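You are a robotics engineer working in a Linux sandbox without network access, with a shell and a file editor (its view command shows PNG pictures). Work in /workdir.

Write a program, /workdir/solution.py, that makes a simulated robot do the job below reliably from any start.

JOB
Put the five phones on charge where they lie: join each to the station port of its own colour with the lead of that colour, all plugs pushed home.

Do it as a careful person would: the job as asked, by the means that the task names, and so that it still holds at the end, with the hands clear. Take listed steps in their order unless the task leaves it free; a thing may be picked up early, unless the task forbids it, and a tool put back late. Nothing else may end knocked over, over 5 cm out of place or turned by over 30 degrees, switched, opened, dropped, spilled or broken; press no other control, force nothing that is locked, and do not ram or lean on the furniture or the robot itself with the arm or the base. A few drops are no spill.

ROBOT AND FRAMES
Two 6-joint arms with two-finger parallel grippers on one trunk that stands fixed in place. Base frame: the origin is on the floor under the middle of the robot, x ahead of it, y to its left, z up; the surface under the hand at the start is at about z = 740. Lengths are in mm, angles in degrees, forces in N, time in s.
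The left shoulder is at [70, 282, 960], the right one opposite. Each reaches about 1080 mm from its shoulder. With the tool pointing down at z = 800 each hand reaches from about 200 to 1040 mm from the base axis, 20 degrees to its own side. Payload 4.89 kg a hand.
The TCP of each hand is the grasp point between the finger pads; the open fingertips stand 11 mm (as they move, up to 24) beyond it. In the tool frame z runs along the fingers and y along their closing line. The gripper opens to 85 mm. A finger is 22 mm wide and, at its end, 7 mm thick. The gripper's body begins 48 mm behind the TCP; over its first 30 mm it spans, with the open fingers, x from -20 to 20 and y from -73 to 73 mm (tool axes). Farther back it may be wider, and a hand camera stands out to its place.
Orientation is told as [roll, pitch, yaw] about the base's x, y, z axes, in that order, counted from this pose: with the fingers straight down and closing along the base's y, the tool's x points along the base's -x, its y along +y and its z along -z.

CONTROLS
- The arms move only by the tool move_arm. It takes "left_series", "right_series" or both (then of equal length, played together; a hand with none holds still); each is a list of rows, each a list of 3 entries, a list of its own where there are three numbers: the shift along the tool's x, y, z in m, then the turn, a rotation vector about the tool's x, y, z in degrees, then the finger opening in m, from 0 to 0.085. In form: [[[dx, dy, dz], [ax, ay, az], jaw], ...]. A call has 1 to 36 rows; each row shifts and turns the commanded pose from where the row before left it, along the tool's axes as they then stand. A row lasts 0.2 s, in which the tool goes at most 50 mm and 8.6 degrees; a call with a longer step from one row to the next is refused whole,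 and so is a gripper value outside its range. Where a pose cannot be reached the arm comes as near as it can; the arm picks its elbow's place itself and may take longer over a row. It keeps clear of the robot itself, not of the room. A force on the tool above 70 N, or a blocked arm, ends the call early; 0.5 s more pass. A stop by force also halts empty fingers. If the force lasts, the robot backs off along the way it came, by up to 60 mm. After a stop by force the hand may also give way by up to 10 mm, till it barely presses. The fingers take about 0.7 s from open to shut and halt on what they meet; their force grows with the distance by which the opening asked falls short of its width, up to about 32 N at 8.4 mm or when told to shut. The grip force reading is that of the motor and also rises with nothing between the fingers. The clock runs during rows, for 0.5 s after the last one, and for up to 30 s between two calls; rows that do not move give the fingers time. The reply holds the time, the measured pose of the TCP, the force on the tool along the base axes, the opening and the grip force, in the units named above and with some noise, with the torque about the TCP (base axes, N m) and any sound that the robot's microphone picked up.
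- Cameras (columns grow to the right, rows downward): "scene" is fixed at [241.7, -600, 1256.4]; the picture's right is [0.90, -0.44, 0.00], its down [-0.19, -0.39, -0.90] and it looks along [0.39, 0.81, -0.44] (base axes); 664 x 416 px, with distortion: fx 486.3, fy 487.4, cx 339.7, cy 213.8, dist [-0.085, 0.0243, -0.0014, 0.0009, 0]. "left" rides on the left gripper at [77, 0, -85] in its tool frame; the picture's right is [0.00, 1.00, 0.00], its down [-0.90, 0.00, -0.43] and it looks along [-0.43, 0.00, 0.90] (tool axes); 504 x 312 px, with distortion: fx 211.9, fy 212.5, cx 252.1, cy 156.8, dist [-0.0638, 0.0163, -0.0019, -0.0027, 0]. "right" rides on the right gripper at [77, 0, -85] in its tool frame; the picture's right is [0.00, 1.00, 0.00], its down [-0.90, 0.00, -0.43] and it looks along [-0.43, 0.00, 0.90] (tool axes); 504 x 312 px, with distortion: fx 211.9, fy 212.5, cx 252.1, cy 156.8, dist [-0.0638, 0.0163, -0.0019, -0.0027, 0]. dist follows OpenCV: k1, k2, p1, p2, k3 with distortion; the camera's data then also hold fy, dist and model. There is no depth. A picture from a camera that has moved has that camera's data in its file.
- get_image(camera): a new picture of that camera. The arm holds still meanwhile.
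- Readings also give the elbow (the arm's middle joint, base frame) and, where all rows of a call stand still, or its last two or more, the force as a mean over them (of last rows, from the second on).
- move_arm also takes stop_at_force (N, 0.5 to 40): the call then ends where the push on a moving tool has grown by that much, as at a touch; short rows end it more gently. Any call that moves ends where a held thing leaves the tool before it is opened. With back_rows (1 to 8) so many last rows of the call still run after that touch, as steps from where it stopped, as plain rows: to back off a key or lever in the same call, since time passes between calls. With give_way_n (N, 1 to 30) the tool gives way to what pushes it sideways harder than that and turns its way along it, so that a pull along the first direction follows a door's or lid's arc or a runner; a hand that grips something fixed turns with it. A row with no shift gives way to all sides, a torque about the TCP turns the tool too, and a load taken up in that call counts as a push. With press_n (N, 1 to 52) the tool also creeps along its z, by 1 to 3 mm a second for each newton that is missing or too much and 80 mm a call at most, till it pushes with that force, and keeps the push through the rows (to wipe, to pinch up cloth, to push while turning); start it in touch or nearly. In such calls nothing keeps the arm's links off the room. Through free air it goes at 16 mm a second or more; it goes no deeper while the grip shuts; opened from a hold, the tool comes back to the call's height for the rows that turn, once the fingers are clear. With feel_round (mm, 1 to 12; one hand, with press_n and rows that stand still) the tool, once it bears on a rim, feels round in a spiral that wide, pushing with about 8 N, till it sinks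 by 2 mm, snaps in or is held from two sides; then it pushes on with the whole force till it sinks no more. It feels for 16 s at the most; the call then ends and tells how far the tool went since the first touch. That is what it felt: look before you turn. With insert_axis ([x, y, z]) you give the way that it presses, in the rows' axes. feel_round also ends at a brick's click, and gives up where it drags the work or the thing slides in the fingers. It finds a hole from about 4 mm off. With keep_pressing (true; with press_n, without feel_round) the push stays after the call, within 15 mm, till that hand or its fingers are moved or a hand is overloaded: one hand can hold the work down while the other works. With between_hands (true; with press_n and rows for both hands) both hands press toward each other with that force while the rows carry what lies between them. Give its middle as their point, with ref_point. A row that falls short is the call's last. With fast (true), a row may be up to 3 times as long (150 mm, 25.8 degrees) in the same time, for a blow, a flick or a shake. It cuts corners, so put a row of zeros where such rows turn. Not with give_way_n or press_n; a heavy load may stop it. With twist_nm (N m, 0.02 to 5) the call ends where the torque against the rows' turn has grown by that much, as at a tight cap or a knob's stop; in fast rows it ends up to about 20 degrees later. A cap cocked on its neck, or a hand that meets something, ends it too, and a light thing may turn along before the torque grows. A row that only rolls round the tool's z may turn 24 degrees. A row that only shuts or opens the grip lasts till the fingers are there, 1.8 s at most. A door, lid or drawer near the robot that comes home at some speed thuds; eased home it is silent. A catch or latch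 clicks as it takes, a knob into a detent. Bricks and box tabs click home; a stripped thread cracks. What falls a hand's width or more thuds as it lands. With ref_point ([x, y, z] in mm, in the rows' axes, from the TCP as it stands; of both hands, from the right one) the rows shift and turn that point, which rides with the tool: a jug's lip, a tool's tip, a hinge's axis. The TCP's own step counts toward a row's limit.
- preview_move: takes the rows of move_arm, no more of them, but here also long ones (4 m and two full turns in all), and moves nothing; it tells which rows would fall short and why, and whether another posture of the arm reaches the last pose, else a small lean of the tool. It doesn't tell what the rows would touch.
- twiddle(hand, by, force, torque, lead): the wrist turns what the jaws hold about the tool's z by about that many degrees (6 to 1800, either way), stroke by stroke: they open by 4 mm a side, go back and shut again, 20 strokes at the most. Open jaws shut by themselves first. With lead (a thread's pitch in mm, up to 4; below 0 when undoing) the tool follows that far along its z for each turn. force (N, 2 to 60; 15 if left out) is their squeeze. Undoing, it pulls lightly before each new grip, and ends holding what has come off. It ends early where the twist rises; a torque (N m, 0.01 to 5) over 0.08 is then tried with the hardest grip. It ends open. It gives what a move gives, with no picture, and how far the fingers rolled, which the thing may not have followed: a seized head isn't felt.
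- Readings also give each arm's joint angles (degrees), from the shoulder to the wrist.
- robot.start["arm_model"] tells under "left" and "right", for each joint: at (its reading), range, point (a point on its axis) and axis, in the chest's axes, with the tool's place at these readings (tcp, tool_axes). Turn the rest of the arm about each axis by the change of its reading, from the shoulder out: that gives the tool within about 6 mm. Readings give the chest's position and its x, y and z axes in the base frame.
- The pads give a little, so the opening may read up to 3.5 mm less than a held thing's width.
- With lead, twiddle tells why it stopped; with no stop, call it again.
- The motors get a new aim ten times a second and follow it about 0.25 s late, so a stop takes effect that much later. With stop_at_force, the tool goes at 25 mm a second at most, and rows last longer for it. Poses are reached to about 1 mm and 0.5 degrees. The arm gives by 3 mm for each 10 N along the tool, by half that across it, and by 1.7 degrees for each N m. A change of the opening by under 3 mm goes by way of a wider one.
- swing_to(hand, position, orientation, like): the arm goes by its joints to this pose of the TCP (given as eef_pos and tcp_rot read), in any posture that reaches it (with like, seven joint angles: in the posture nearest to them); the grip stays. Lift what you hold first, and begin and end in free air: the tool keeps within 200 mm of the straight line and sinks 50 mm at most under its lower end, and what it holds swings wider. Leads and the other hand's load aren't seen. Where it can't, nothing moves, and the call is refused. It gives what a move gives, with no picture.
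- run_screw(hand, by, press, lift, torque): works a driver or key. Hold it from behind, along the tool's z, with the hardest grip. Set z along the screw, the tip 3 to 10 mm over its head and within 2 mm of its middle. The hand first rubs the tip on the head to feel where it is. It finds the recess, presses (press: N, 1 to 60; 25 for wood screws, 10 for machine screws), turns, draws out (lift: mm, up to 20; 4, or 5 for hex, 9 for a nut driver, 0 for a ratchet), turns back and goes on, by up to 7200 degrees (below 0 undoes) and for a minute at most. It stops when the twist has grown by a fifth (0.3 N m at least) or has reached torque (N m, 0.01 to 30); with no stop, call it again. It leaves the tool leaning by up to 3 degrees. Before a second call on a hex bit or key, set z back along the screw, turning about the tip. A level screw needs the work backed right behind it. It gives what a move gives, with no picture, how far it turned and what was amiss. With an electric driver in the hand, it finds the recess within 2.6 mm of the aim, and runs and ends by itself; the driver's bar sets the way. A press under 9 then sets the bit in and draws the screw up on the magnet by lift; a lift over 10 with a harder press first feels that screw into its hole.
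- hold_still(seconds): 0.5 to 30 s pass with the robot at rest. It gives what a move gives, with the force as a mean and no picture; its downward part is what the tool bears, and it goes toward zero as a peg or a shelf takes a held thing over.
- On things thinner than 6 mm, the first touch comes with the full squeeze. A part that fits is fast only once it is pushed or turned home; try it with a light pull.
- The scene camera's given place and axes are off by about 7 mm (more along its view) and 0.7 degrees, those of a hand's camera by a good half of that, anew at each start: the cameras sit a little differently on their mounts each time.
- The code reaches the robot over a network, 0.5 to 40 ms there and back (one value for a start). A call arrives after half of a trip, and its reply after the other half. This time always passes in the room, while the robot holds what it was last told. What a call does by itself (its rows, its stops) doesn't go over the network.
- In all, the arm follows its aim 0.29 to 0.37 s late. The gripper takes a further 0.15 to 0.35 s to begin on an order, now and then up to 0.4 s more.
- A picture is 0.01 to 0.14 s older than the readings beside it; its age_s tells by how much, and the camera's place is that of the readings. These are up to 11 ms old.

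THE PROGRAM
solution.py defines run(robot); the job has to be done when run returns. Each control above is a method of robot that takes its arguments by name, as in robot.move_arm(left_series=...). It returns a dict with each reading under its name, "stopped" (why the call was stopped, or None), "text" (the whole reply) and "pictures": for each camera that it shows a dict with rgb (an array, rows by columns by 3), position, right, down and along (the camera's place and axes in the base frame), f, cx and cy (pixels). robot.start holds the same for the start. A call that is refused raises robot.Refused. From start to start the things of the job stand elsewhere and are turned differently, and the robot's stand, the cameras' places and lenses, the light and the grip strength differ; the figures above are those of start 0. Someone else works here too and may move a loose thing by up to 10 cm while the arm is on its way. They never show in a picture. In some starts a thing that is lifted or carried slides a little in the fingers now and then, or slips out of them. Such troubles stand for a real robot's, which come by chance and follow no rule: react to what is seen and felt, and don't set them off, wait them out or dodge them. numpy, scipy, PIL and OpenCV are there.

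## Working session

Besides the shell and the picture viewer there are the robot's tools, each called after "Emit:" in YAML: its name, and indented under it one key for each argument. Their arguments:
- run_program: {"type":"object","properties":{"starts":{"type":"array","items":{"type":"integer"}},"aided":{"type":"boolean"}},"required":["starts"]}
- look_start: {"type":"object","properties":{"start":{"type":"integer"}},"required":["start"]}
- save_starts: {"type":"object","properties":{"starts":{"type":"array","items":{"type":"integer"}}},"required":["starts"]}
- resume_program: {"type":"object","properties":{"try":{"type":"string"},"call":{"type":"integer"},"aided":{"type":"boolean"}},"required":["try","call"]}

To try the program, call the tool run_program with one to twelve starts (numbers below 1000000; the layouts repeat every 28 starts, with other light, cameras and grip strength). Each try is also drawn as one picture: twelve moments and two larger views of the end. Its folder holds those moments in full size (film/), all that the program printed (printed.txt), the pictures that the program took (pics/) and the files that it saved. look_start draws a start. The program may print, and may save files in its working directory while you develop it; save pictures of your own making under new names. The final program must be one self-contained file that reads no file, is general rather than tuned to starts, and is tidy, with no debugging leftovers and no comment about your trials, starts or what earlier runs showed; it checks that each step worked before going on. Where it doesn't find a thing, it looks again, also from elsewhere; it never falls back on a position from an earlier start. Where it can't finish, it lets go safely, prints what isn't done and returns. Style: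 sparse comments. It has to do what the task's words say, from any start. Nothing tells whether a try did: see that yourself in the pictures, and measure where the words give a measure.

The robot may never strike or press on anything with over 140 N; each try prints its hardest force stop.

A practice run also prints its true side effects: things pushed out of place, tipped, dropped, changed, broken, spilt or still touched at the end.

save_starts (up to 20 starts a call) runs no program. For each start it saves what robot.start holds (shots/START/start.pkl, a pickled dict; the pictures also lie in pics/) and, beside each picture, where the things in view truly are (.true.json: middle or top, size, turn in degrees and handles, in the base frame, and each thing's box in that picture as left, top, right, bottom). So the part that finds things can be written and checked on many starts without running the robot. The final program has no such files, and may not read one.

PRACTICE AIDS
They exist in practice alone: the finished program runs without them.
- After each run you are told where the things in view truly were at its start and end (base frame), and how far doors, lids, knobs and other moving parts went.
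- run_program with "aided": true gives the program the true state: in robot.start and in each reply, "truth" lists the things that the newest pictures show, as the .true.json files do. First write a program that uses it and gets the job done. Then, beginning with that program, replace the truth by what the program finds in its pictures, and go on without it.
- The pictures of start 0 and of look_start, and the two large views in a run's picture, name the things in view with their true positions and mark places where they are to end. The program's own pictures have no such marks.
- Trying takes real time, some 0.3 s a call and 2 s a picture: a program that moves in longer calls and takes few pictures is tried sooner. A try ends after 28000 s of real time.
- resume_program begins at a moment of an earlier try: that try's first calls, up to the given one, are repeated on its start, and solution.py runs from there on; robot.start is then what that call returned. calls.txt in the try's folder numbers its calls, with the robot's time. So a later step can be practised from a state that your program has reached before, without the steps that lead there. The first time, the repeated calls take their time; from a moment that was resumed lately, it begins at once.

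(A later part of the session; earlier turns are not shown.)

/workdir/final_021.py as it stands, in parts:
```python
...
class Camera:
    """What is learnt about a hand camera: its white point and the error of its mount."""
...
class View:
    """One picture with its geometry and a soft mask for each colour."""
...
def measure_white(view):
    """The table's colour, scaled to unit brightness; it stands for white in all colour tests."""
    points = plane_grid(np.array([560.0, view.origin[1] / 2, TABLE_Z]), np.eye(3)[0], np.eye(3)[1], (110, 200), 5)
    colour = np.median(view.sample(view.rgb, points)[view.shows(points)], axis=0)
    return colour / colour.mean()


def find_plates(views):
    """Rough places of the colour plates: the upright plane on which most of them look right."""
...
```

Emit:
run_program:
  starts: [2027,67,95,65]
  aided: true

```text
start 2027: the program ran to its end; ended at 562 s after 309 calls; force stops 0; side effects: none; picture: runs/022_start2027/film.png
truly, at the start (base frame, mm): red charging lead middle [700.0, 309.0, 742.0]; small red plug middle [777.0, 363.0, 744.0], turned -71.0 degrees; wide red plug middle [794.0, 312.0, 744.0], turned -71.0 degrees; green charging lead middle [702.0, 212.0, 742.0]; small green plug middle [796.0, 219.0, 744.0], turned -103.0 degrees; wide green plug middle [784.0, 166.0, 744.0], turned -103.0 degrees; yellow charging lead middle [745.0, 41.0, 743.0]; small yellow plug middle [824.0, 90.0, 744.0], turned -76.0 degrees; wide yellow plug middle [839.0, 38.0, 744.0], turned -76.0 degrees; orange charging lead middle [707.0, -7.0, 743.0]; small orange plug middle [799.0, -20.0, 745.0], turned -115.0 degrees; wide orange plug middle [778.0, -68.0, 744.0], turned -114.0 degrees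; blue charging lead middle [653.0, -175.0, 742.0]; small blue plug middle [739.0, -138.0, 744.0], turned -83.0 degrees; wide blue plug middle [745.0, -192.0, 744.0], turned -83.0 degrees; red cased phone middle [938.0, 354.0, 809.0], turned -90.0 degrees
truly, at the end (base frame, mm): red charging lead middle [776.0, 260.0, 773.0]; small red plug middle [848.0, 354.0, 808.0], turned -90.0 degrees; wide red plug middle [857.0, 168.0, 772.0], turned -90.0 degrees; green charging lead middle [767.0, 75.0, 768.0]; small green plug middle [848.0, 106.0, 809.0], turned -90.0 degrees; wide green plug middle [857.0, 44.0, 772.0], turned -90.0 degrees; yellow charging lead middle [777.0, 257.0, 768.0]; small yellow plug middle [848.0, 230.0, 809.0], turned -90.0 degrees; wide yellow plug middle [857.0, 292.0, 772.0], turned -90.0 degrees; orange charging lead middle [769.0, -118.0, 768.0]; small orange plug middle [848.0, -142.0, 809.0], turned 90.0 degrees; wide orange plug middle [857.0, -80.0, 772.0], turned 90.0 degrees; blue charging lead middle [776.0, -113.0, 773.0]; small blue plug middle [848.0, -18.0, 809.0], turned -90.0 degrees; wide blue plug middle [857.0, -204.0, 772.0], turned -90.0 degrees; purple phone body middle [763.0, -429.0, 754.0], turned -92.0 degrees
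All five phones are on charge.

start 67: the program ran to its end; ended at 551 s after 308 calls; force stops 0; side effects: none; picture: runs/022_start67/film.png
truly, at the start (base frame, mm): red charging lead middle [700.0, 309.0, 742.0]; small red plug middle [777.0, 363.0, 744.0], turned -71.0 degrees; wide red plug middle [794.0, 312.0, 744.0], turned -71.0 degrees; green charging lead middle [702.0, 212.0, 742.0]; small green plug middle [796.0, 219.0, 744.0], turned -103.0 degrees; wide green plug middle [784.0, 166.0, 744.0], turned -103.0 degrees; yellow charging lead middle [745.0, 41.0, 743.0]; small yellow plug middle [824.0, 90.0, 744.0], turned -76.0 degrees; wide yellow plug middle [839.0, 38.0, 744.0], turned -76.0 degrees; orange charging lead middle [707.0, -7.0, 743.0]; small orange plug middle [799.0, -20.0, 745.0], turned -115.0 degrees; wide orange plug middle [778.0, -68.0, 744.0], turned -114.0 degrees; blue charging lead middle [653.0, -175.0, 742.0]; small blue plug middle [739.0, -138.0, 744.0], turned -83.0 degrees; wide blue plug middle [745.0, -192.0, 744.0], turned -83.0 degrees; purple phone body middle [763.0, -429.0, 754.0], turned -92.0 degrees
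truly, at the end (base frame, mm): red charging lead middle [776.0, 260.0, 772.0]; small red plug middle [848.0, 354.0, 808.0], turned -90.0 degrees; wide red plug middle [857.0, 168.0, 772.0], turned -90.0 degrees; green charging lead middle [767.0, 75.0, 768.0]; small green plug middle [848.0, 106.0, 809.0], turned -90.0 degrees; wide green plug middle [857.0, 44.0, 772.0], turned -90.0 degrees; yellow charging lead middle [777.0, 258.0, 768.0]; small yellow plug middle [848.0, 230.0, 809.0], turned -90.0 degrees; wide yellow plug middle [857.0, 292.0, 772.0], turned -90.0 degrees; orange charging lead middle [769.0, -118.0, 768.0]; small orange plug middle [848.0, -142.0, 809.0], turned 90.0 degrees; wide orange plug middle [857.0, -80.0, 772.0], turned 90.0 degrees; blue charging lead middle [776.0, -113.0, 774.0]; small blue plug middle [848.0, -17.0, 809.0], turned -90.0 degrees; wide blue plug middle [857.0, -204.0, 772.0], turned -90.0 degrees; purple phone body middle [763.0, -429.0, 754.0], turned -92.0 degrees
All five phones are on charge.

start 95: the program ran to its end; ended at 537 s after 301 calls; force stops 0; side effects: none; picture: runs/022_start95/film.png
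truly, at the start (base frame, mm): red charging lead middle [700.0, 309.0, 742.0]; small red plug middle [777.0, 363.0, 744.0], turned -71.0 degrees; wide red plug middle [794.0, 312.0, 744.0], turned -71.0 degrees; green charging lead middle [702.0, 212.0, 742.0]; small green plug middle [796.0, 219.0, 744.0], turned -103.0 degrees; wide green plug middle [784.0, 166.0, 744.0], turned -103.0 degrees; yellow charging lead middle [745.0, 41.0, 743.0]; small yellow plug middle [824.0, 90.0, 744.0], turned -76.0 degrees; wide yellow plug middle [839.0, 38.0, 744.0], turned -76.0 degrees; orange charging lead middle [707.0, -7.0, 743.0]; small orange plug middle [799.0, -20.0, 745.0], turned -115.0 degrees; wide orange plug middle [778.0, -68.0, 744.0], turned -114.0 degrees; blue charging lead middle [653.0, -175.0, 742.0]; small blue plug middle [739.0, -138.0, 744.0], turned -83.0 degrees; wide blue plug middle [745.0, -192.0, 744.0], turned -83.0 degrees; red cased phone middle [938.0, 354.0, 809.0], turned -90.0 degrees
truly, at the end (base frame, mm): red charging lead middle [776.0, 260.0, 772.0]; small red plug middle [848.0, 354.0, 808.0], turned -90.0 degrees; wide red plug middle [857.0, 168.0, 772.0], turned -90.0 degrees; green charging lead middle [767.0, 75.0, 768.0]; small green plug middle [848.0, 106.0, 809.0], turned -90.0 degrees; wide green plug middle [857.0, 44.0, 772.0], turned -90.0 degrees; yellow charging lead middle [777.0, 257.0, 768.0]; small yellow plug middle [848.0, 230.0, 809.0], turned -90.0 degrees; wide yellow plug middle [857.0, 292.0, 772.0], turned -90.0 degrees; orange charging lead middle [783.0, -103.0, 775.0]; small orange plug middle [848.0, -142.0, 809.0], turned 90.0 degrees; wide orange plug middle [857.0, -80.0, 772.0],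 turned 90.0 degrees; blue charging lead middle [774.0, -112.0, 780.0]; small blue plug middle [848.0, -18.0, 809.0], turned -90.0 degrees; wide blue plug middle [857.0, -204.0, 772.0], turned -90.0 degrees; purple phone body middle [763.0, -429.0, 754.0], turned -92.0 degrees
All five phones are on charge.

start 65: the program ran to its end; ended at 484 s after 278 calls; force stops 0; side effects: none; picture: runs/022_start65/film.png
truly, at the start (base frame, mm): red charging lead middle [617.0, 326.0, 742.0]; small red plug middle [712.0, 327.0, 744.0], turned -106.0 degrees; wide red plug middle [696.0, 275.0, 744.0], turned -106.0 degrees; green charging lead middle [575.0, 163.0, 742.0]; small green plug middle [660.0, 206.0, 744.0], turned -78.0 degrees; wide green plug middle [667.0, 152.0, 744.0], turned -79.0 degrees; yellow charging lead middle [654.0, 146.0, 744.0]; small yellow plug middle [739.0, 181.0, 744.0], turned -84.0 degrees; wide yellow plug middle [747.0, 129.0, 745.0], turned -85.0 degrees; orange charging lead middle [648.0, 96.0, 744.0]; small orange plug middle [740.0, 75.0, 744.0], turned -119.0 degrees; wide orange plug middle [713.0, 29.0, 744.0], turned -119.0 degrees; blue charging lead middle [619.0, -35.0, 742.0]; small blue plug middle [709.0, -62.0, 744.0], turned -123.0 degrees; wide blue plug middle [679.0, -107.0, 744.0], turned -123.0 degrees; red cased phone middle [838.0, 354.0, 809.0], turned -90.0 degrees
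truly, at the end (base frame, mm): red charging lead middle [676.0, 261.0, 771.0]; small red plug middle [749.0, 354.0, 809.0], turned -90.0 degrees; wide red plug middle [757.0, 168.0, 772.0], turned -91.0 degrees; green charging lead middle [667.0, 75.0, 768.0]; small green plug middle [748.0, 106.0, 809.0], turned -90.0 degrees; wide green plug middle [757.0, 44.0, 771.0], turned -90.0 degrees; yellow charging lead middle [677.0, 261.0, 768.0]; small yellow plug middle [748.0, 230.0, 809.0], turned -90.0 degrees; wide yellow plug middle [757.0, 292.0, 772.0], turned -90.0 degrees; orange charging lead middle [677.0, -110.0, 769.0]; small orange plug middle [748.0, -142.0, 809.0], turned -90.0 degrees; wide orange plug middle [757.0, -80.0, 772.0], turned -90.0 degrees; blue charging lead middle [676.0, -112.0, 772.0]; small blue plug middle [748.0, -19.0, 809.0], turned -90.0 degrees; wide blue plug middle [757.0, -204.0, 772.0], turned -90.0 degrees; purple phone body middle [663.0, -429.0, 754.0], turned -92.0 degrees
All five phones are on charge.
```

```bash
cd /workdir && awk '$2>560 && $2<574' runs/021_start2027/calls.txt && cat > solution.py <<'EOF'
from PIL import Image
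def run(robot):
    print([l for l in robot.start["text"].splitlines() if l.startswith(("right_eef", "right_tcp", "right_width", "right_grasp", "right_force", "stopped", "heard"))])
    print([t for t in robot.start.get("truth", []) if "orange plug" in str(t)])
    r = robot.get_image(camera="right")
    print([t for t in r.get("truth", []) if "small orange plug" in str(t)])
    Image.fromarray(r["pictures"]["right"]["rgb"]).crop((192, 130, 312, 230)).resize((720, 600), Image.LANCZOS).save("grip.png")
EOF
python3 -c "import solution"
```

```text
309 563.8 s move_arm
310 563.8 s get_image
311 566.2 s move_arm
312 567.6 s move_arm
313 569.3 s move_arm
314 570.5 s move_arm
315 571.8 s move_arm
```

Emit:
resume_program:
  try: "021_start2027"
  call: 313
  aided: true

```text
start 2027: the program ran to its end; ended at 582 s after 1 calls; force stops 0; side effects: none; picture: runs/023_start2027/film.png
truly, at the start (base frame, mm): red charging lead middle [700.0, 309.0, 742.0]; small red plug middle [777.0, 363.0, 744.0], turned -71.0 degrees; wide red plug middle [794.0, 312.0, 744.0], turned -71.0 degrees; green charging lead middle [702.0, 212.0, 742.0]; small green plug middle [796.0, 219.0, 744.0], turned -103.0 degrees; wide green plug middle [784.0, 166.0, 744.0], turned -103.0 degrees; yellow charging lead middle [745.0, 41.0, 743.0]; small yellow plug middle [824.0, 90.0, 744.0], turned -76.0 degrees; wide yellow plug middle [839.0, 38.0, 744.0], turned -76.0 degrees; orange charging lead middle [707.0, -7.0, 743.0]; small orange plug middle [799.0, -20.0, 745.0], turned -115.0 degrees; wide orange plug middle [778.0, -68.0, 744.0], turned -114.0 degrees; blue charging lead middle [653.0, -175.0, 742.0]; small blue plug middle [739.0, -138.0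, 744.0], turned -83.0 degrees; wide blue plug middle [745.0, -192.0, 744.0], turned -83.0 degrees; red cased phone middle [938.0, 354.0, 809.0], turned -90.0 degrees
truly, at the end (base frame, mm): red charging lead middle [709.0, 184.0, 748.0]; small red plug middle [605.0, 291.0, 744.0], turned 40.0 degrees; wide red plug middle [857.0, 168.0, 771.0], turned -90.0 degrees; green charging lead middle [694.0, 48.0, 745.0]; small green plug middle [571.0, 130.0, 744.0], turned 52.0 degrees; wide green plug middle [843.0, 65.0, 746.0], turned -80.0 degrees; yellow charging lead middle [770.0, 284.0, 755.0]; small yellow plug middle [839.0, 248.0, 749.0], turned -130.0 degrees; wide yellow plug middle [857.0, 292.0, 772.0], turned -90.0 degrees; orange charging lead middle [699.0, 32.0, 743.0]; small orange plug middle [768.0, -18.0, 744.0], turned 63.0 degrees; wide orange plug middle [749.0, -35.0, 746.0], turned 27.0 degrees; blue charging lead middle [711.0, -189.0, 749.0]; small blue plug middle [615.0, -80.0, 744.0], turned 35.0 degrees; wide blue plug middle [857.0, -204.0, 772.0], turned -90.0 degrees; blue cased phone middle [934.0, -18.0, 809.0], turned -90.0 degrees
['right_eef_pos: [642.6, 4.2, 768.8]', 'right_tcp_rot: [1.4, -10.3, 131.8]', 'right_force: [-0.4, -0.5, -0.4]', 'right_width: 0.0', 'right_grasp_force: 28.9']
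[{'name': 'small orange plug', 'centre': [768.0, -18.0, 744.0], 'size': [13.0, 9.0, 38.0], 'yaw': 63.0, 'tilt': 89, 'foot_top_z': [740.0, 749.0]}, {'name': 'wide orange plug', 'centre': [749.0, -35.0, 746.0], 'size': [16.0, 9.0, 44.0], 'yaw': 27.0, 'tilt': 96, 'foot_top_z': [739.0, 752.0]}]
[{'name': 'small orange plug', 'centre': [768.0, -18.0, 744.0], 'size': [13.0, 9.0, 38.0], 'yaw': 63.0, 'tilt': 89, 'foot_top_z': [740.0, 749.0]}]
```

```bash
cd /workdir && cp final_021.py solution.py && md5sum solution.py runs/021_start52/solution.py && python3 -c "import solution; print('imports')"
```

```text
935e96d8bc6f83fa4afaf3103e380326  solution.py
935e96d8bc6f83fa4afaf3103e380326  runs/021_start52/solution.py
imports
```

Emit:
run_program:
  starts: [5600,5602,5603,5604,5605,5607,5608,5609,5610,5611,5612,5615]

```text
start 5600: the program ran to its end; ended at 1229 s after 658 calls; force stops 0; side effects: none; picture: runs/024_start5600/film.png
truly, at the start (base frame, mm): red charging lead middle [566.0, 271.0, 742.0]; small red plug middle [627.0, 342.0, 744.0], turned -57.0 degrees; wide red plug middle [656.0, 296.0, 744.0], turned -57.0 degrees; green charging lead middle [565.0, 170.0, 742.0]; small green plug middle [656.0, 194.0, 744.0], turned -92.0 degrees; wide green plug middle [654.0, 140.0, 744.0], turned -92.0 degrees; yellow charging lead middle [609.0, 25.0, 742.0]; small yellow plug middle [668.0, 98.0, 744.0], turned -56.0 degrees; wide yellow plug middle [699.0, 53.0, 744.0], turned -57.0 degrees; orange charging lead middle [536.0, -16.0, 743.0]; small orange plug middle [628.0, -26.0, 745.0], turned -115.0 degrees; wide orange plug middle [610.0, -78.0, 744.0], turned -113.0 degrees; blue charging lead middle [567.0, -114.0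, 742.0]; small blue plug middle [660.0, -128.0, 744.0], turned -115.0 degrees; wide blue plug middle [637.0, -177.0, 744.0], turned -115.0 degrees; red cased phone middle [788.0, 354.0, 809.0], turned -90.0 degrees
truly, at the end (base frame, mm): red charging lead middle [574.0, 151.0, 749.0]; small red plug middle [507.0, 253.0, 747.0], turned 7.0 degrees; wide red plug middle [707.0, 168.0, 772.0], turned -90.0 degrees; green charging lead middle [616.0, 75.0, 769.0]; small green plug middle [698.0, 106.0, 809.0], turned -90.0 degrees; wide green plug middle [707.0, 44.0, 772.0], turned -90.0 degrees; yellow charging lead middle [608.0, 26.0, 742.0]; small yellow plug middle [668.0, 98.0, 744.0], turned -56.0 degrees; wide yellow plug middle [698.0, 53.0, 744.0], turned -57.0 degrees; orange charging lead middle [627.0, -109.0, 769.0]; small orange plug middle [698.0, -142.0, 809.0], turned -90.0 degrees; wide orange plug middle [707.0, -80.0, 772.0], turned -90.0 degrees; blue charging lead middle [626.0, -111.0, 772.0]; small blue plug middle [698.0, -18.0, 809.0], turned -90.0 degrees; wide blue plug middle [707.0, -204.0, 772.0], turned -90.0 degrees; purple phone body middle [613.0, -429.0, 754.0], turned -92.0 degrees
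Not plugged in: small red plug, wide yellow plug, small yellow plug

start 5602: the program ran to its end; ended at 539 s after 298 calls; force stops 0; side effects: none; picture: runs/024_start5602/film.png
truly, at the start (base frame, mm): red charging lead middle [669.0, 427.0, 742.0]; small red plug middle [762.0, 410.0, 744.0], turned -117.0 degrees; wide red plug middle [737.0, 362.0, 744.0], turned -117.0 degrees; green charging lead middle [657.0, 261.0, 742.0]; small green plug middle [747.0, 288.0, 744.0], turned -89.0 degrees; wide green plug middle [747.0, 234.0, 744.0], turned -89.0 degrees; yellow charging lead middle [700.0, 111.0, 742.0]; small yellow plug middle [778.0, 164.0, 744.0], turned -72.0 degrees; wide yellow plug middle [794.0, 112.0, 744.0], turned -72.0 degrees; orange charging lead middle [639.0, -24.0, 743.0]; small orange plug middle [718.0, 29.0, 744.0], turned -71.0 degrees; wide orange plug middle [725.0, -10.0, 745.0], turned -60.0 degrees; blue charging lead middle [703.0, -83.0, 744.0]; small blue plug middle [792.0, -73.0, 744.0], turned -103.0 degrees; wide blue plug middle [790.0, -129.0, 744.0], turned -102.0 degrees; orange cased phone middle [887.0, -92.0, 809.0], turned -90.0 degrees
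truly, at the end (base frame, mm): red charging lead middle [726.0, 311.0, 771.0]; small red plug middle [798.0, 404.0, 808.0], turned -90.0 degrees; wide red plug middle [807.0, 218.0, 772.0], turned -90.0 degrees; green charging lead middle [717.0, 125.0, 767.0]; small green plug middle [798.0, 156.0, 809.0], turned -90.0 degrees; wide green plug middle [807.0, 94.0, 771.0], turned -90.0 degrees; yellow charging lead middle [727.0, 312.0, 768.0]; small yellow plug middle [798.0, 280.0, 808.0], turned -90.0 degrees; wide yellow plug middle [807.0, 342.0, 772.0], turned -90.0 degrees; orange charging lead middle [727.0, -63.0, 768.0]; small orange plug middle [798.0, -92.0, 809.0], turned -90.0 degrees; wide orange plug middle [807.0, -30.0, 772.0], turned -90.0 degrees; blue charging lead middle [726.0, -61.0, 771.0]; small blue plug middle [798.0, 32.0, 809.0], turned -90.0 degrees; wide blue plug middle [807.0, -154.0, 771.0], turned -90.0 degrees; purple phone body middle [713.0, -379.0, 754.0], turned -92.0 degrees
All five phones are on charge.

start 5603: the program ran to its end; ended at 491 s after 275 calls; force stops 0; side effects: none; picture: runs/024_start5603/film.png
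truly, at the start (base frame, mm): red charging lead middle [686.0, 284.0, 742.0]; small red plug middle [753.0, 355.0, 744.0], turned -59.0 degrees; wide red plug middle [772.0, 306.0, 744.0], turned -59.0 degrees; green charging lead middle [675.0, 178.0, 742.0]; small green plug middle [757.0, 203.0, 744.0], turned -91.0 degrees; wide green plug middle [770.0, 172.0, 744.0], turned -83.0 degrees; yellow charging lead middle [692.0, 75.0, 742.0]; small yellow plug middle [786.0, 86.0, 744.0], turned -100.0 degrees; wide yellow plug middle [776.0, 33.0, 744.0], turned -100.0 degrees; orange charging lead middle [637.0, -55.0, 742.0]; small orange plug middle [723.0, -16.0, 744.0], turned -82.0 degrees; wide orange plug middle [730.0, -69.0, 744.0], turned -82.0 degrees; blue charging lead middle [674.0, -183.0, 742.0]; small blue plug middle [760.0, -147.0, 744.0], turned -84.0 degrees; wide blue plug middle [766.0, -201.0, 744.0], turned -84.0 degrees; orange cased phone middle [887.0, -142.0, 809.0], turned -90.0 degrees
truly, at the end (base frame, mm): red charging lead middle [726.0, 260.0, 773.0]; small red plug middle [799.0, 354.0, 809.0], turned -90.0 degrees; wide red plug middle [807.0, 168.0, 772.0], turned -90.0 degrees; green charging lead middle [717.0, 76.0, 768.0]; small green plug middle [798.0, 106.0, 809.0], turned -90.0 degrees; wide green plug middle [807.0, 44.0, 772.0], turned -90.0 degrees; yellow charging lead middle [727.0, 261.0, 769.0]; small yellow plug middle [798.0, 230.0, 809.0], turned -90.0 degrees; wide yellow plug middle [807.0, 292.0, 772.0], turned -90.0 degrees; orange charging lead middle [727.0, -111.0, 769.0]; small orange plug middle [798.0, -142.0, 809.0], turned -90.0 degrees; wide orange plug middle [807.0, -80.0, 772.0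], turned -90.0 degrees; blue charging lead middle [726.0, -111.0, 772.0]; small blue plug middle [798.0, -18.0, 809.0], turned -90.0 degrees; wide blue plug middle [807.0, -204.0, 772.0], turned -90.0 degrees; purple phone body middle [713.0, -429.0, 754.0], turned -92.0 degrees
All five phones are on charge.

start 5604: the program ran to its end; ended at 470 s after 267 calls; force stops 0; side effects: none; picture: runs/024_start5604/film.png
truly, at the start (base frame, mm): red charging lead middle [752.0, 441.0, 742.0]; small red plug middle [845.0, 426.0, 744.0], turned -116.0 degrees; wide red plug middle [821.0, 377.0, 744.0], turned -116.0 degrees; green charging lead middle [701.0, 264.0, 742.0]; small green plug middle [788.0, 301.0, 744.0], turned -84.0 degrees; wide green plug middle [793.0, 247.0, 744.0], turned -84.0 degrees; yellow charging lead middle [708.0, 150.0, 742.0]; small yellow plug middle [792.0, 173.0, 744.0], turned -79.0 degrees; wide yellow plug middle [802.0, 120.0, 744.0], turned -79.0 degrees; orange charging lead middle [670.0, 44.0, 742.0]; small orange plug middle [736.0, 108.0, 744.0], turned -61.0 degrees; wide orange plug middle [763.0, 66.0, 744.0], turned -64.0 degrees; blue charging lead middle [631.0, -87.0, 742.0]; small blue plug middle [699.0, -44.0, 744.0], turned -77.0 degrees; wide blue plug middle [729.0, -66.0, 744.0], turned -70.0 degrees; red cased phone middle [938.0, 454.0, 809.0], turned -90.0 degrees
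truly, at the end (base frame, mm): red charging lead middle [777.0, 361.0, 771.0]; small red plug middle [849.0, 454.0, 809.0], turned -90.0 degrees; wide red plug middle [857.0, 268.0, 772.0], turned -90.0 degrees; green charging lead middle [767.0, 175.0, 768.0]; small green plug middle [848.0, 206.0, 809.0], turned -90.0 degrees; wide green plug middle [857.0, 144.0, 772.0], turned -90.0 degrees; yellow charging lead middle [777.0, 365.0, 768.0]; small yellow plug middle [848.0, 330.0, 808.0], turned -90.0 degrees; wide yellow plug middle [857.0, 392.0, 772.0], turned -90.0 degrees; orange charging lead middle [777.0, -13.0, 769.0]; wide orange plug middle [857.0, 20.0, 772.0], turned -90.0 degrees; blue charging lead middle [776.0, -11.0, 773.0]; small blue plug middle [848.0, 82.0, 809.0], turned -90.0 degrees; wide blue plug middle [857.0, -104.0, 772.0], turned -90.0 degrees; purple phone body middle [763.0, -329.0, 754.0], turned -92.0 degrees; press pad middle [763.0, -481.0, 752.0], turned -88.0 degrees
All five phones are on charge.

start 5605: the program ran to its end; ended at 548 s after 289 calls; force stops 0; side effects: none; picture: runs/024_start5605/film.png
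truly, at the start (base frame, mm): red charging lead middle [600.0, 292.0, 742.0]; small red plug middle [683.0, 336.0, 744.0], turned -79.0 degrees; wide red plug middle [693.0, 283.0, 744.0], turned -79.0 degrees; green charging lead middle [638.0, 168.0, 742.0]; small green plug middle [729.0, 194.0, 744.0], turned -90.0 degrees; wide green plug middle [728.0, 140.0, 744.0], turned -90.0 degrees; yellow charging lead middle [575.0, 62.0, 742.0]; small yellow plug middle [655.0, 113.0, 744.0], turned -74.0 degrees; wide yellow plug middle [669.0, 61.0, 744.0], turned -74.0 degrees; orange charging lead middle [568.0, -8.0, 744.0]; small orange plug middle [660.0, -22.0, 744.0], turned -117.0 degrees; wide orange plug middle [639.0, -72.0, 744.0], turned -116.0 degrees; blue charging lead middle [634.0, -193.0, 742.0]; small blue plug middle [725.0, -167.0, 744.0], turned -90.0 degrees; wide blue plug middle [723.0, -221.0, 744.0], turned -90.0 degrees; red cased phone middle [838.0, 354.0, 809.0], turned -90.0 degrees
truly, at the end (base frame, mm): red charging lead middle [676.0, 260.0, 773.0]; small red plug middle [749.0, 354.0, 809.0], turned -90.0 degrees; wide red plug middle [757.0, 168.0, 772.0], turned -90.0 degrees; green charging lead middle [667.0, 74.0, 768.0]; small green plug middle [748.0, 106.0, 809.0], turned -90.0 degrees; wide green plug middle [757.0, 44.0, 772.0], turned -90.0 degrees; yellow charging lead middle [677.0, 260.0, 769.0]; small yellow plug middle [748.0, 230.0, 809.0], turned -90.0 degrees; wide yellow plug middle [757.0, 292.0, 772.0], turned -90.0 degrees; orange charging lead middle [677.0, -114.0, 768.0]; small orange plug middle [748.0, -142.0, 809.0], turned -90.0 degrees; wide orange plug middle [757.0, -80.0, 772.0],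 turned -90.0 degrees; blue charging lead middle [676.0, -112.0, 772.0]; small blue plug middle [748.0, -18.0, 809.0], turned -90.0 degrees; wide blue plug middle [757.0, -204.0, 772.0], turned -90.0 degrees; purple phone body middle [663.0, -429.0, 754.0], turned -92.0 degrees
All five phones are on charge.

start 5607: the program ran to its end; ended at 521 s after 291 calls; force stops 0; side effects: none; picture: runs/024_start5607/film.png
truly, at the start (base frame, mm): red charging lead middle [584.0, 362.0, 742.0]; small red plug middle [678.0, 353.0, 744.0], turned -112.0 degrees; wide red plug middle [657.0, 303.0, 744.0], turned -112.0 degrees; green charging lead middle [624.0, 162.0, 743.0]; small green plug middle [724.0, 200.0, 744.0], turned -78.0 degrees; wide green plug middle [704.0, 124.0, 745.0], turned -93.0 degrees; yellow charging lead middle [608.0, 78.0, 742.0]; small yellow plug middle [681.0, 145.0, 744.0], turned -64.0 degrees; wide yellow plug middle [698.0, 89.0, 744.0], turned -63.0 degrees; orange charging lead middle [555.0, 14.0, 743.0]; small orange plug middle [646.0, 13.0, 745.0], turned -107.0 degrees; wide orange plug middle [637.0, -32.0, 744.0], turned -105.0 degrees; blue charging lead middle [645.0, -84.0, 742.0]; small blue plug middle [741.0, -98.0, 744.0], turned -121.0 degrees; wide blue plug middle [712.0, -144.0, 744.0], turned -121.0 degrees; orange cased phone middle [837.0, -142.0, 809.0], turned -90.0 degrees
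truly, at the end (base frame, mm): red charging lead middle [676.0, 261.0, 772.0]; small red plug middle [749.0, 354.0, 809.0], turned -90.0 degrees; wide red plug middle [757.0, 168.0, 772.0], turned -90.0 degrees; green charging lead middle [667.0, 76.0, 768.0]; small green plug middle [748.0, 106.0, 809.0], turned -90.0 degrees; wide green plug middle [757.0, 44.0, 772.0], turned -90.0 degrees; yellow charging lead middle [677.0, 261.0, 769.0]; small yellow plug middle [748.0, 230.0, 809.0], turned -90.0 degrees; wide yellow plug middle [757.0, 292.0, 772.0], turned -90.0 degrees; orange charging lead middle [676.0, -111.0, 769.0]; small orange plug middle [748.0, -142.0, 809.0], turned -90.0 degrees; wide orange plug middle [757.0, -80.0, 772.0], turned -90.0 degrees; blue charging lead middle [676.0, -114.0, 773.0]; small blue plug middle [748.0, -18.0, 809.0], turned -90.0 degrees; wide blue plug middle [757.0, -204.0, 772.0], turned -90.0 degrees; purple phone body middle [663.0, -429.0, 754.0], turned -92.0 degrees
All five phones are on charge.

start 5608: the program ran to its end; ended at 516 s after 298 calls; force stops 0; side effects: none; picture: runs/024_start5608/film.png
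truly, at the start (base frame, mm): red charging lead middle [591.0, 325.0, 742.0]; small red plug middle [652.0, 396.0, 744.0], turned -56.0 degrees; wide red plug middle [680.0, 351.0, 744.0], turned -58.0 degrees; green charging lead middle [600.0, 273.0, 744.0]; small green plug middle [689.0, 293.0, 745.0], turned -96.0 degrees; wide green plug middle [690.0, 244.0, 744.0], turned -92.0 degrees; yellow charging lead middle [521.0, 140.0, 742.0]; small yellow plug middle [605.0, 182.0, 744.0], turned -80.0 degrees; wide yellow plug middle [614.0, 129.0, 744.0], turned -80.0 degrees; orange charging lead middle [533.0, -62.0, 743.0]; small orange plug middle [602.0, 2.0, 744.0], turned -63.0 degrees; wide orange plug middle [624.0, -44.0, 745.0], turned -62.0 degrees; blue charging lead middle [606.0, -106.0, 742.0]; small blue plug middle [695.0, -90.0, 744.0], turned -99.0 degrees; wide blue plug middle [695.0, -146.0, 744.0], turned -97.0 degrees; red cased phone middle [788.0, 404.0, 809.0], turned -90.0 degrees
truly, at the end (base frame, mm): red charging lead middle [626.0, 310.0, 773.0]; small red plug middle [699.0, 404.0, 809.0], turned -90.0 degrees; wide red plug middle [707.0, 218.0, 772.0], turned -91.0 degrees; green charging lead middle [617.0, 126.0, 768.0]; small green plug middle [698.0, 156.0, 809.0], turned -90.0 degrees; wide green plug middle [707.0, 94.0, 772.0], turned -90.0 degrees; yellow charging lead middle [627.0, 307.0, 768.0]; small yellow plug middle [698.0, 280.0, 809.0], turned -90.0 degrees; wide yellow plug middle [707.0, 342.0, 772.0], turned -90.0 degrees; orange charging lead middle [625.0, -66.0, 771.0]; small orange plug middle [698.0, -92.0, 809.0], turned -90.0 degrees; wide orange plug middle [707.0, -31.0, 773.0], turned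 -90.0 degrees; blue charging lead middle [606.0, -106.0, 742.0]; small blue plug middle [696.0, -90.0, 744.0], turned -99.0 degrees; wide blue plug middle [695.0, -146.0, 744.0], turned -97.0 degrees; purple phone body middle [613.0, -379.0, 754.0], turned -92.0 degrees
Not plugged in: wide blue plug, small blue plug

start 5609: the program ran to its end; ended at 501 s after 286 calls; force stops 0; side effects: none; picture: runs/024_start5609/film.png
truly, at the start (base frame, mm): red charging lead middle [617.0, 326.0, 742.0]; small red plug middle [712.0, 327.0, 744.0], turned -106.0 degrees; wide red plug middle [696.0, 275.0, 744.0], turned -106.0 degrees; green charging lead middle [575.0, 163.0, 742.0]; small green plug middle [660.0, 206.0, 744.0], turned -78.0 degrees; wide green plug middle [667.0, 152.0, 744.0], turned -79.0 degrees; yellow charging lead middle [654.0, 146.0, 744.0]; small yellow plug middle [739.0, 181.0, 744.0], turned -84.0 degrees; wide yellow plug middle [747.0, 129.0, 745.0], turned -85.0 degrees; orange charging lead middle [648.0, 96.0, 744.0]; small orange plug middle [740.0, 75.0, 744.0], turned -119.0 degrees; wide orange plug middle [713.0, 29.0, 744.0], turned -119.0 degrees; blue charging lead middle [619.0, -35.0, 742.0]; small blue plug middle [709.0, -62.0, 744.0], turned -123.0 degrees; wide blue plug middle [679.0, -107.0, 744.0], turned -123.0 degrees; orange cased phone middle [837.0, -142.0, 809.0], turned -90.0 degrees
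truly, at the end (base frame, mm): red charging lead middle [676.0, 261.0, 772.0]; small red plug middle [749.0, 354.0, 809.0], turned -90.0 degrees; wide red plug middle [757.0, 168.0, 772.0], turned -90.0 degrees; green charging lead middle [667.0, 76.0, 768.0]; small green plug middle [748.0, 106.0, 809.0], turned -90.0 degrees; wide green plug middle [757.0, 44.0, 772.0], turned -90.0 degrees; yellow charging lead middle [677.0, 261.0, 768.0]; small yellow plug middle [748.0, 230.0, 808.0], turned -90.0 degrees; wide yellow plug middle [757.0, 292.0, 772.0], turned -90.0 degrees; orange charging lead middle [677.0, -108.0, 769.0]; small orange plug middle [748.0, -142.0, 809.0], turned -90.0 degrees; wide orange plug middle [757.0, -80.0, 772.0], turned -90.0 degrees; blue charging lead middle [676.0, -111.0, 772.0]; small blue plug middle [748.0, -18.0, 809.0], turned -90.0 degrees; purple phone body middle [663.0, -429.0, 754.0], turned -92.0 degrees; press pad middle [663.0, -581.0, 752.0], turned -88.0 degrees
All five phones are on charge.

start 5610: the program ran to its end; ended at 510 s after 296 calls; force stops 0; side effects: none; picture: runs/024_start5610/film.png
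truly, at the start (base frame, mm): red charging lead middle [579.0, 291.0, 742.0]; small red plug middle [645.0, 359.0, 744.0], turned -61.0 degrees; wide red plug middle [671.0, 311.0, 744.0], turned -61.0 degrees; green charging lead middle [569.0, 236.0, 744.0]; small green plug middle [665.0, 240.0, 745.0], turned -102.0 degrees; wide green plug middle [649.0, 191.0, 744.0], turned -101.0 degrees; yellow charging lead middle [671.0, 167.0, 742.0]; small yellow plug middle [734.0, 236.0, 744.0], turned -104.0 degrees; wide yellow plug middle [720.0, 183.0, 744.0], turned -104.0 degrees; orange charging lead middle [600.0, -7.0, 742.0]; small orange plug middle [686.0, 33.0, 744.0], turned -82.0 degrees; wide orange plug middle [692.0, -21.0, 744.0], turned -82.0 degrees; blue charging lead middle [577.0, -211.0, 742.0]; small blue plug middle [652.0, -155.0, 744.0], turned -69.0 degrees; wide blue plug middle [670.0, -206.0, 744.0], turned -69.0 degrees; red cased phone middle [838.0, 354.0, 809.0], turned -90.0 degrees
truly, at the end (base frame, mm): red charging lead middle [679.0, 261.0, 766.0]; small red plug middle [749.0, 354.0, 809.0], turned -90.0 degrees; wide red plug middle [757.0, 168.0, 772.0], turned -90.0 degrees; green charging lead middle [667.0, 76.0, 768.0]; small green plug middle [748.0, 106.0, 809.0], turned -90.0 degrees; wide green plug middle [757.0, 44.0, 772.0], turned -90.0 degrees; yellow charging lead middle [732.0, 218.0, 768.0]; small yellow plug middle [748.0, 230.0, 809.0], turned -90.0 degrees; wide yellow plug middle [757.0, 292.0, 772.0], turned -90.0 degrees; orange charging lead middle [677.0, -112.0, 768.0]; small orange plug middle [748.0, -142.0, 809.0], turned -90.0 degrees; wide orange plug middle [757.0, -80.0, 772.0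], turned -90.0 degrees; blue charging lead middle [676.0, -111.0, 772.0]; small blue plug middle [748.0, -18.0, 809.0], turned -90.0 degrees; wide blue plug middle [757.0, -204.0, 772.0], turned -90.0 degrees; purple phone body middle [663.0, -429.0, 754.0], turned -92.0 degrees
All five phones are on charge.

start 5611: the program ran to its end; ended at 557 s after 299 calls; force stops 0; side effects: none; picture: runs/024_start5611/film.png
truly, at the start (base frame, mm): red charging lead middle [700.0, 309.0, 742.0]; small red plug middle [777.0, 364.0, 744.0], turned -71.0 degrees; wide red plug middle [794.0, 312.0, 744.0], turned -71.0 degrees; green charging lead middle [702.0, 212.0, 742.0]; small green plug middle [796.0, 219.0, 744.0], turned -103.0 degrees; wide green plug middle [784.0, 166.0, 744.0], turned -103.0 degrees; yellow charging lead middle [745.0, 41.0, 743.0]; small yellow plug middle [824.0, 90.0, 744.0], turned -76.0 degrees; wide yellow plug middle [839.0, 38.0, 744.0], turned -76.0 degrees; orange charging lead middle [707.0, -7.0, 743.0]; small orange plug middle [799.0, -20.0, 745.0], turned -115.0 degrees; wide orange plug middle [778.0, -68.0, 744.0], turned -114.0 degrees; blue charging lead middle [653.0, -175.0, 742.0]; small blue plug middle [739.0, -138.0, 744.0], turned -83.0 degrees; wide blue plug middle [745.0, -191.0, 744.0], turned -83.0 degrees; red cased phone middle [937.0, 354.0, 809.0], turned -90.0 degrees
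truly, at the end (base frame, mm): red charging lead middle [776.0, 260.0, 773.0]; small red plug middle [848.0, 354.0, 809.0], turned -90.0 degrees; wide red plug middle [857.0, 168.0, 772.0], turned -90.0 degrees; green charging lead middle [767.0, 75.0, 767.0]; small green plug middle [848.0, 106.0, 809.0], turned -90.0 degrees; wide green plug middle [857.0, 44.0, 772.0], turned -90.0 degrees; yellow charging lead middle [777.0, 257.0, 768.0]; small yellow plug middle [848.0, 230.0, 809.0], turned -90.0 degrees; wide yellow plug middle [857.0, 292.0, 772.0], turned -90.0 degrees; orange charging lead middle [769.0, -118.0, 768.0]; small orange plug middle [848.0, -142.0, 809.0], turned 90.0 degrees; wide orange plug middle [857.0, -80.0, 772.0], turned 90.0 degrees; blue charging lead middle [776.0, -113.0, 774.0]; small blue plug middle [848.0, -17.0, 809.0], turned -90.0 degrees; wide blue plug middle [857.0, -204.0, 772.0], turned -90.0 degrees; purple phone body middle [763.0, -429.0, 754.0], turned -92.0 degrees
All five phones are on charge.

start 5612: the program ran to its end; ended at 553 s after 297 calls; force stops 0; side effects: none; picture: runs/024_start5612/film.png
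truly, at the start (base frame, mm): red charging lead middle [566.0, 377.0, 742.0]; small red plug middle [660.0, 369.0, 744.0], turned -111.0 degrees; wide red plug middle [639.0, 319.0, 744.0], turned -111.0 degrees; green charging lead middle [657.0, 203.0, 744.0]; small green plug middle [740.0, 249.0, 744.0], turned -79.0 degrees; wide green plug middle [750.0, 192.0, 745.0], turned -79.0 degrees; yellow charging lead middle [692.0, 153.0, 742.0]; small yellow plug middle [785.0, 142.0, 744.0], turned -113.0 degrees; wide yellow plug middle [763.0, 93.0, 744.0], turned -113.0 degrees; orange charging lead middle [631.0, 53.0, 742.0]; small orange plug middle [725.0, 47.0, 744.0], turned -110.0 degrees; wide orange plug middle [706.0, -3.0, 744.0], turned -110.0 degrees; blue charging lead middle [678.0, -36.0, 742.0]; small blue plug middle [777.0, -36.0, 744.0], turned -116.0 degrees; wide blue plug middle [752.0, -85.0, 744.0], turned -116.0 degrees; orange cased phone middle [887.0, -92.0, 809.0], turned -90.0 degrees
truly, at the end (base frame, mm): red charging lead middle [726.0, 310.0, 772.0]; small red plug middle [799.0, 404.0, 809.0], turned -90.0 degrees; wide red plug middle [807.0, 218.0, 771.0], turned -90.0 degrees; green charging lead middle [717.0, 124.0, 768.0]; small green plug middle [798.0, 155.0, 809.0], turned -90.0 degrees; wide green plug middle [807.0, 93.0, 772.0], turned -90.0 degrees; yellow charging lead middle [727.0, 311.0, 769.0]; small yellow plug middle [798.0, 279.0, 809.0], turned -90.0 degrees; wide yellow plug middle [807.0, 342.0, 772.0], turned -90.0 degrees; orange charging lead middle [726.0, -62.0, 769.0]; small orange plug middle [798.0, -92.0, 809.0], turned -90.0 degrees; wide orange plug middle [807.0, -30.0, 772.0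], turned -90.0 degrees; blue charging lead middle [726.0, -66.0, 773.0]; small blue plug middle [798.0, 32.0, 809.0], turned -90.0 degrees; wide blue plug middle [807.0, -154.0, 772.0], turned -90.0 degrees; purple phone body middle [713.0, -379.0, 754.0], turned -92.0 degrees
All five phones are on charge.

start 5615: the program ran to its end; ended at 490 s after 278 calls; force stops 0; side effects: none; picture: runs/024_start5615/film.png
truly, at the start (base frame, mm): red charging lead middle [575.0, 422.0, 742.0]; small red plug middle [669.0, 420.0, 744.0], turned -107.0 degrees; wide red plug middle [653.0, 369.0, 744.0], turned -107.0 degrees; green charging lead middle [523.0, 205.0, 743.0]; small green plug middle [617.0, 252.0, 744.0], turned -77.0 degrees; wide green plug middle [605.0, 185.0, 745.0], turned -78.0 degrees; yellow charging lead middle [518.0, 125.0, 744.0]; small yellow plug middle [605.0, 151.0, 744.0], turned -89.0 degrees; wide yellow plug middle [610.0, 100.0, 744.0], turned -90.0 degrees; orange charging lead middle [596.0, 35.0, 742.0]; small orange plug middle [689.0, 51.0, 744.0], turned -97.0 degrees; wide orange plug middle [682.0, -3.0, 744.0], turned -97.0 degrees; blue charging lead middle [560.0, -106.0, 742.0]; small blue plug middle [653.0, -88.0, 744.0], turned -95.0 degrees; wide blue plug middle [647.0, -142.0, 744.0], turned -95.0 degrees; red cased phone middle [788.0, 404.0, 809.0], turned -90.0 degrees
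truly, at the end (base frame, mm): red charging lead middle [626.0, 310.0, 772.0]; small red plug middle [699.0, 404.0, 809.0], turned -90.0 degrees; wide red plug middle [707.0, 218.0, 772.0], turned -90.0 degrees; green charging lead middle [617.0, 125.0, 768.0]; small green plug middle [698.0, 156.0, 809.0], turned -90.0 degrees; wide green plug middle [707.0, 94.0, 772.0], turned -90.0 degrees; yellow charging lead middle [627.0, 310.0, 769.0]; small yellow plug middle [698.0, 280.0, 809.0], turned -90.0 degrees; wide yellow plug middle [707.0, 342.0, 772.0], turned -90.0 degrees; orange charging lead middle [627.0, -60.0, 768.0]; small orange plug middle [698.0, -92.0, 808.0], turned -90.0 degrees; wide orange plug middle [707.0, -30.0, 772.0], turned -90.0 degrees; blue charging lead middle [626.0, -62.0, 772.0]; small blue plug middle [698.0, 32.0, 809.0], turned -90.0 degrees; wide blue plug middle [707.0, -154.0, 772.0], turned -90.0 degrees; purple phone body middle [613.0, -379.0, 754.0], turned -92.0 degrees
All five phones are on charge.
```

```bash
cd /workdir && md5sum solution.py && for s in 5600 5608; do echo $s; ls runs/024_start$s/pics/*.png | head -52 | xargs -n1 basename | tr '\n' ' '; echo; done; cat runs/024_start5600/pics/$(ls runs/024_start5600/pics | grep json | sed -n 5p)
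```

```text
935e96d8bc6f83fa4afaf3103e380326  solution.py
5600
000_left.png 000_right.png 000_scene.png 002_left.png 004_right.png 007_left.png 009_right.png 012_left.png 014_right.png 018_left.png 020_left.png 023_left.png 025_left.png 027_left.png 030_left.png 032_left.png 036_right.png 038_right.png 041_right.png 043_right.png 045_right.png 048_right.png 050_right.png 054_left.png 056_left.png 059_left.png 061_left.png 063_left.png 066_left.png 068_left.png 072_right.png 074_right.png 077_right.png 079_right.png 081_right.png 084_right.png 086_right.png 090_left.png 092_left.png 095_left.png 097_left.png 099_left.png 102_left.png 104_left.png 108_right.png 110_right.png 112_right.png 115_right.png 117_right.png 119_right.png 121_right.png 124_right.png 
5608
000_left.png 000_right.png 000_scene.png 002_left.png 004_right.png 007_left.png 009_right.png 011_left.png 014_right.png 018_left.png 020_left.png 022_left.png 025_left.png 027_left.png 029_left.png 032_left.png 036_right.png 039_right.png 041_right.png 043_right.png 046_right.png 048_right.png 050_right.png 054_left.png 056_left.png 059_left.png 061_left.png 063_left.png 066_left.png 068_left.png 072_right.png 075_right.png 077_right.png 079_right.png 082_right.png 084_right.png 086_right.png 090_left.png 092_left.png 095_left.png 097_left.png 099_left.png 102_left.png 104_left.png 108_right.png 110_right.png 113_right.png 115_right.png 117_right.png 119_right.png 122_right.png 130_left.png 
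{"position": [469.8, -160.8, 991.2], "right": [-0.0019, 1.0, -0.0002], "down": [0.5355, 0.0012, 0.8445], "along": [0.8445, 0.0015, -0.5355], "f": 211.9, "cx": 252.1, "cy": 156.8, "fy": 212.5, "dist": [-0.0638, 0.0163, -0.0019, -0.0027, 0], "model": "radial", "age_s": 0.03}
```

View /workdir/runs/024_start5600/film.png

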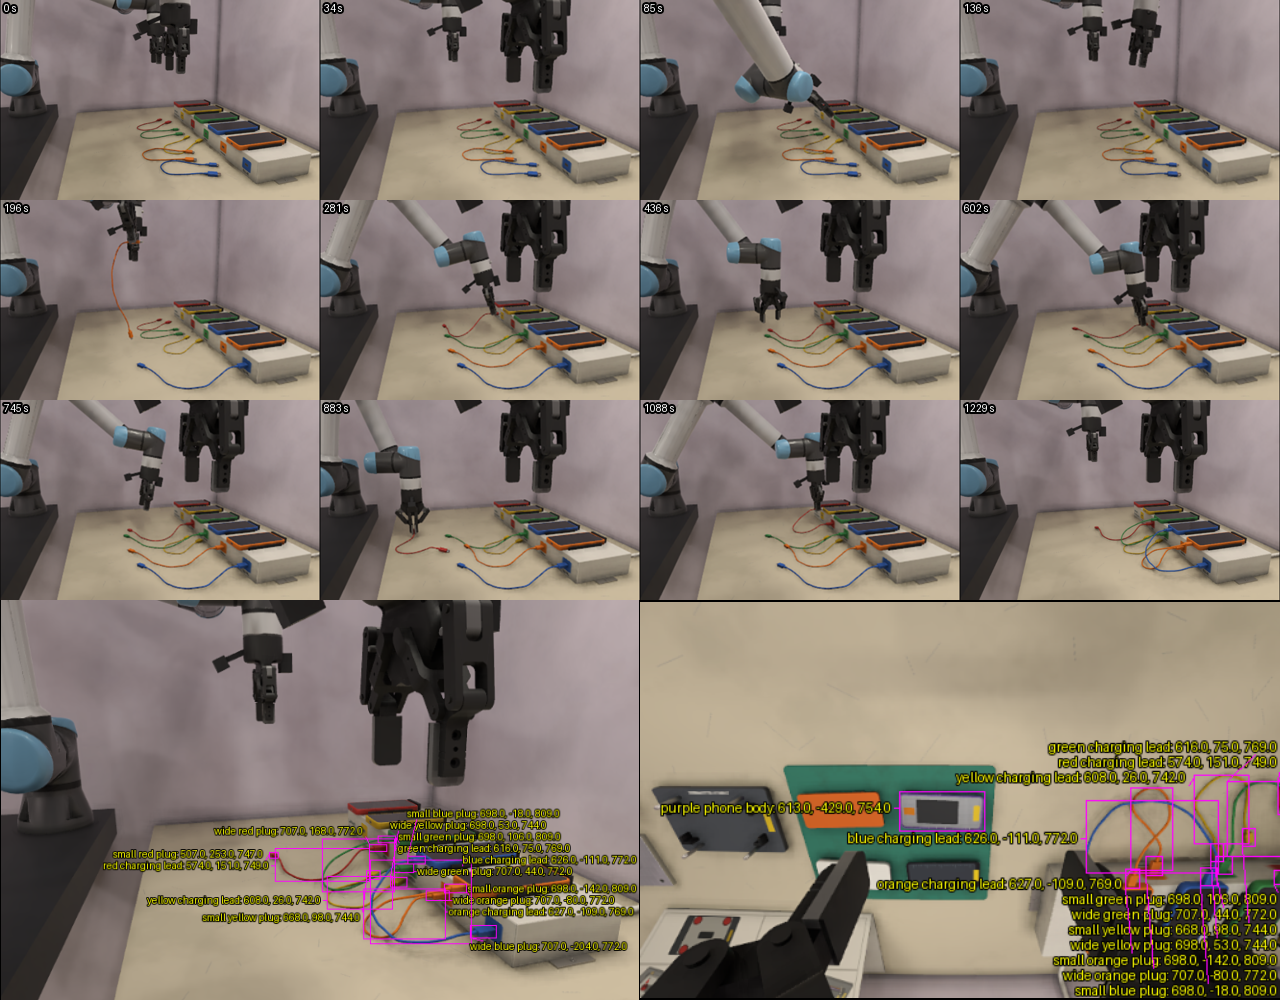

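```bash
cd /workdir && cat > replay.py <<'EOF'
import glob,json,sys,os,numpy as np
from PIL import Image
def load(run):
    out=[]
    for f in sorted(glob.glob(f'runs/{run}/pics/*.png'), key=lambda f:(int(os.path.basename(f).split('_')[0]),f)):
        side=os.path.basename(f)[:-4].split('_')[1]
        if side=='scene': continue
        p=json.load(open(f[:-4]+'.json')); p['rgb']=np.array(Image.open(f).convert('RGB'))
        out.append((os.path.basename(f)[:-4],side,p))
    return out
EOF
cat > r1.py <<'EOF'
import sys,numpy as np,cv2
from replay import load
import final_021 as S
from PIL import Image, ImageDraw
np.set_printoptions(precision=1,suppress=True)
tiles=[]
for run in ('024_start5600','024_start5608'):
    P=load(run); cams={s:S.Camera() for s in S.HANDS}
    for n,s,p in P[:2]: cams[s].white=S.measure_white(S.View(p,cams[s]))
    print(run,{s:c.white.round(2).tolist() for s,c in cams.items()})
    V=[S.View(p,cams[s]) for n,s,p in P[2:8]]
    for k in (2,4,6): print(k,S.find_plates(V[:k]))
    for n,s,p in P[2:8]:
        i=Image.fromarray(p['rgb']); ImageDraw.Draw(i).text((4,4),run[-4:]+' '+n,fill=(0,0,0)); tiles.append(i)
W=Image.new('RGB',(504*3,312*4))
for k,i in enumerate(tiles):
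    r,c=(k//6)*2+k%2,(k%6)//2
    W.paste(i,(c*504,r*312))
W.save('v/plates.png')
EOF
python3 r1.py
```

```text
024_start5600 {'left': [1.1200000047683716, 1.0199999809265137, 0.8600000143051147], 'right': [1.1100000143051147, 1.0199999809265137, 0.8600000143051147]}
2 {'red': array([716., 168., 772.]), 'orange': array([716., -80., 772.]), 'green': array([716.,  44., 772.]), 'blue': array([ 716., -204.,  772.])}
4 {'red': array([716., 168., 772.]), 'orange': array([716., -80., 772.]), 'green': array([716.,  44., 772.]), 'blue': array([ 716., -204.,  772.])}
6 {'red': array([716., 168., 772.]), 'orange': array([716., -80., 772.]), 'green': array([716.,  44., 772.]), 'blue': array([ 716., -204.,  772.])}
024_start5608 {'left': [1.059999942779541, 1.0299999713897705, 0.9100000262260437], 'right': [1.0800000429153442, 1.0299999713897705, 0.8999999761581421]}
2 {'red': array([728., 220., 772.]), 'orange': array([728., -30., 772.]), 'yellow': array([728., 346., 772.]), 'green': array([728.,  96., 772.])}
4 {'red': array([728., 220., 772.]), 'orange': array([728., -30., 772.]), 'yellow': array([728., 346., 772.]), 'green': array([728.,  96., 772.])}
6 {'red': array([728., 220., 772.]), 'orange': array([728., -30., 772.]), 'yellow': array([728., 346., 772.]), 'green': array([728.,  96., 772.])}
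```

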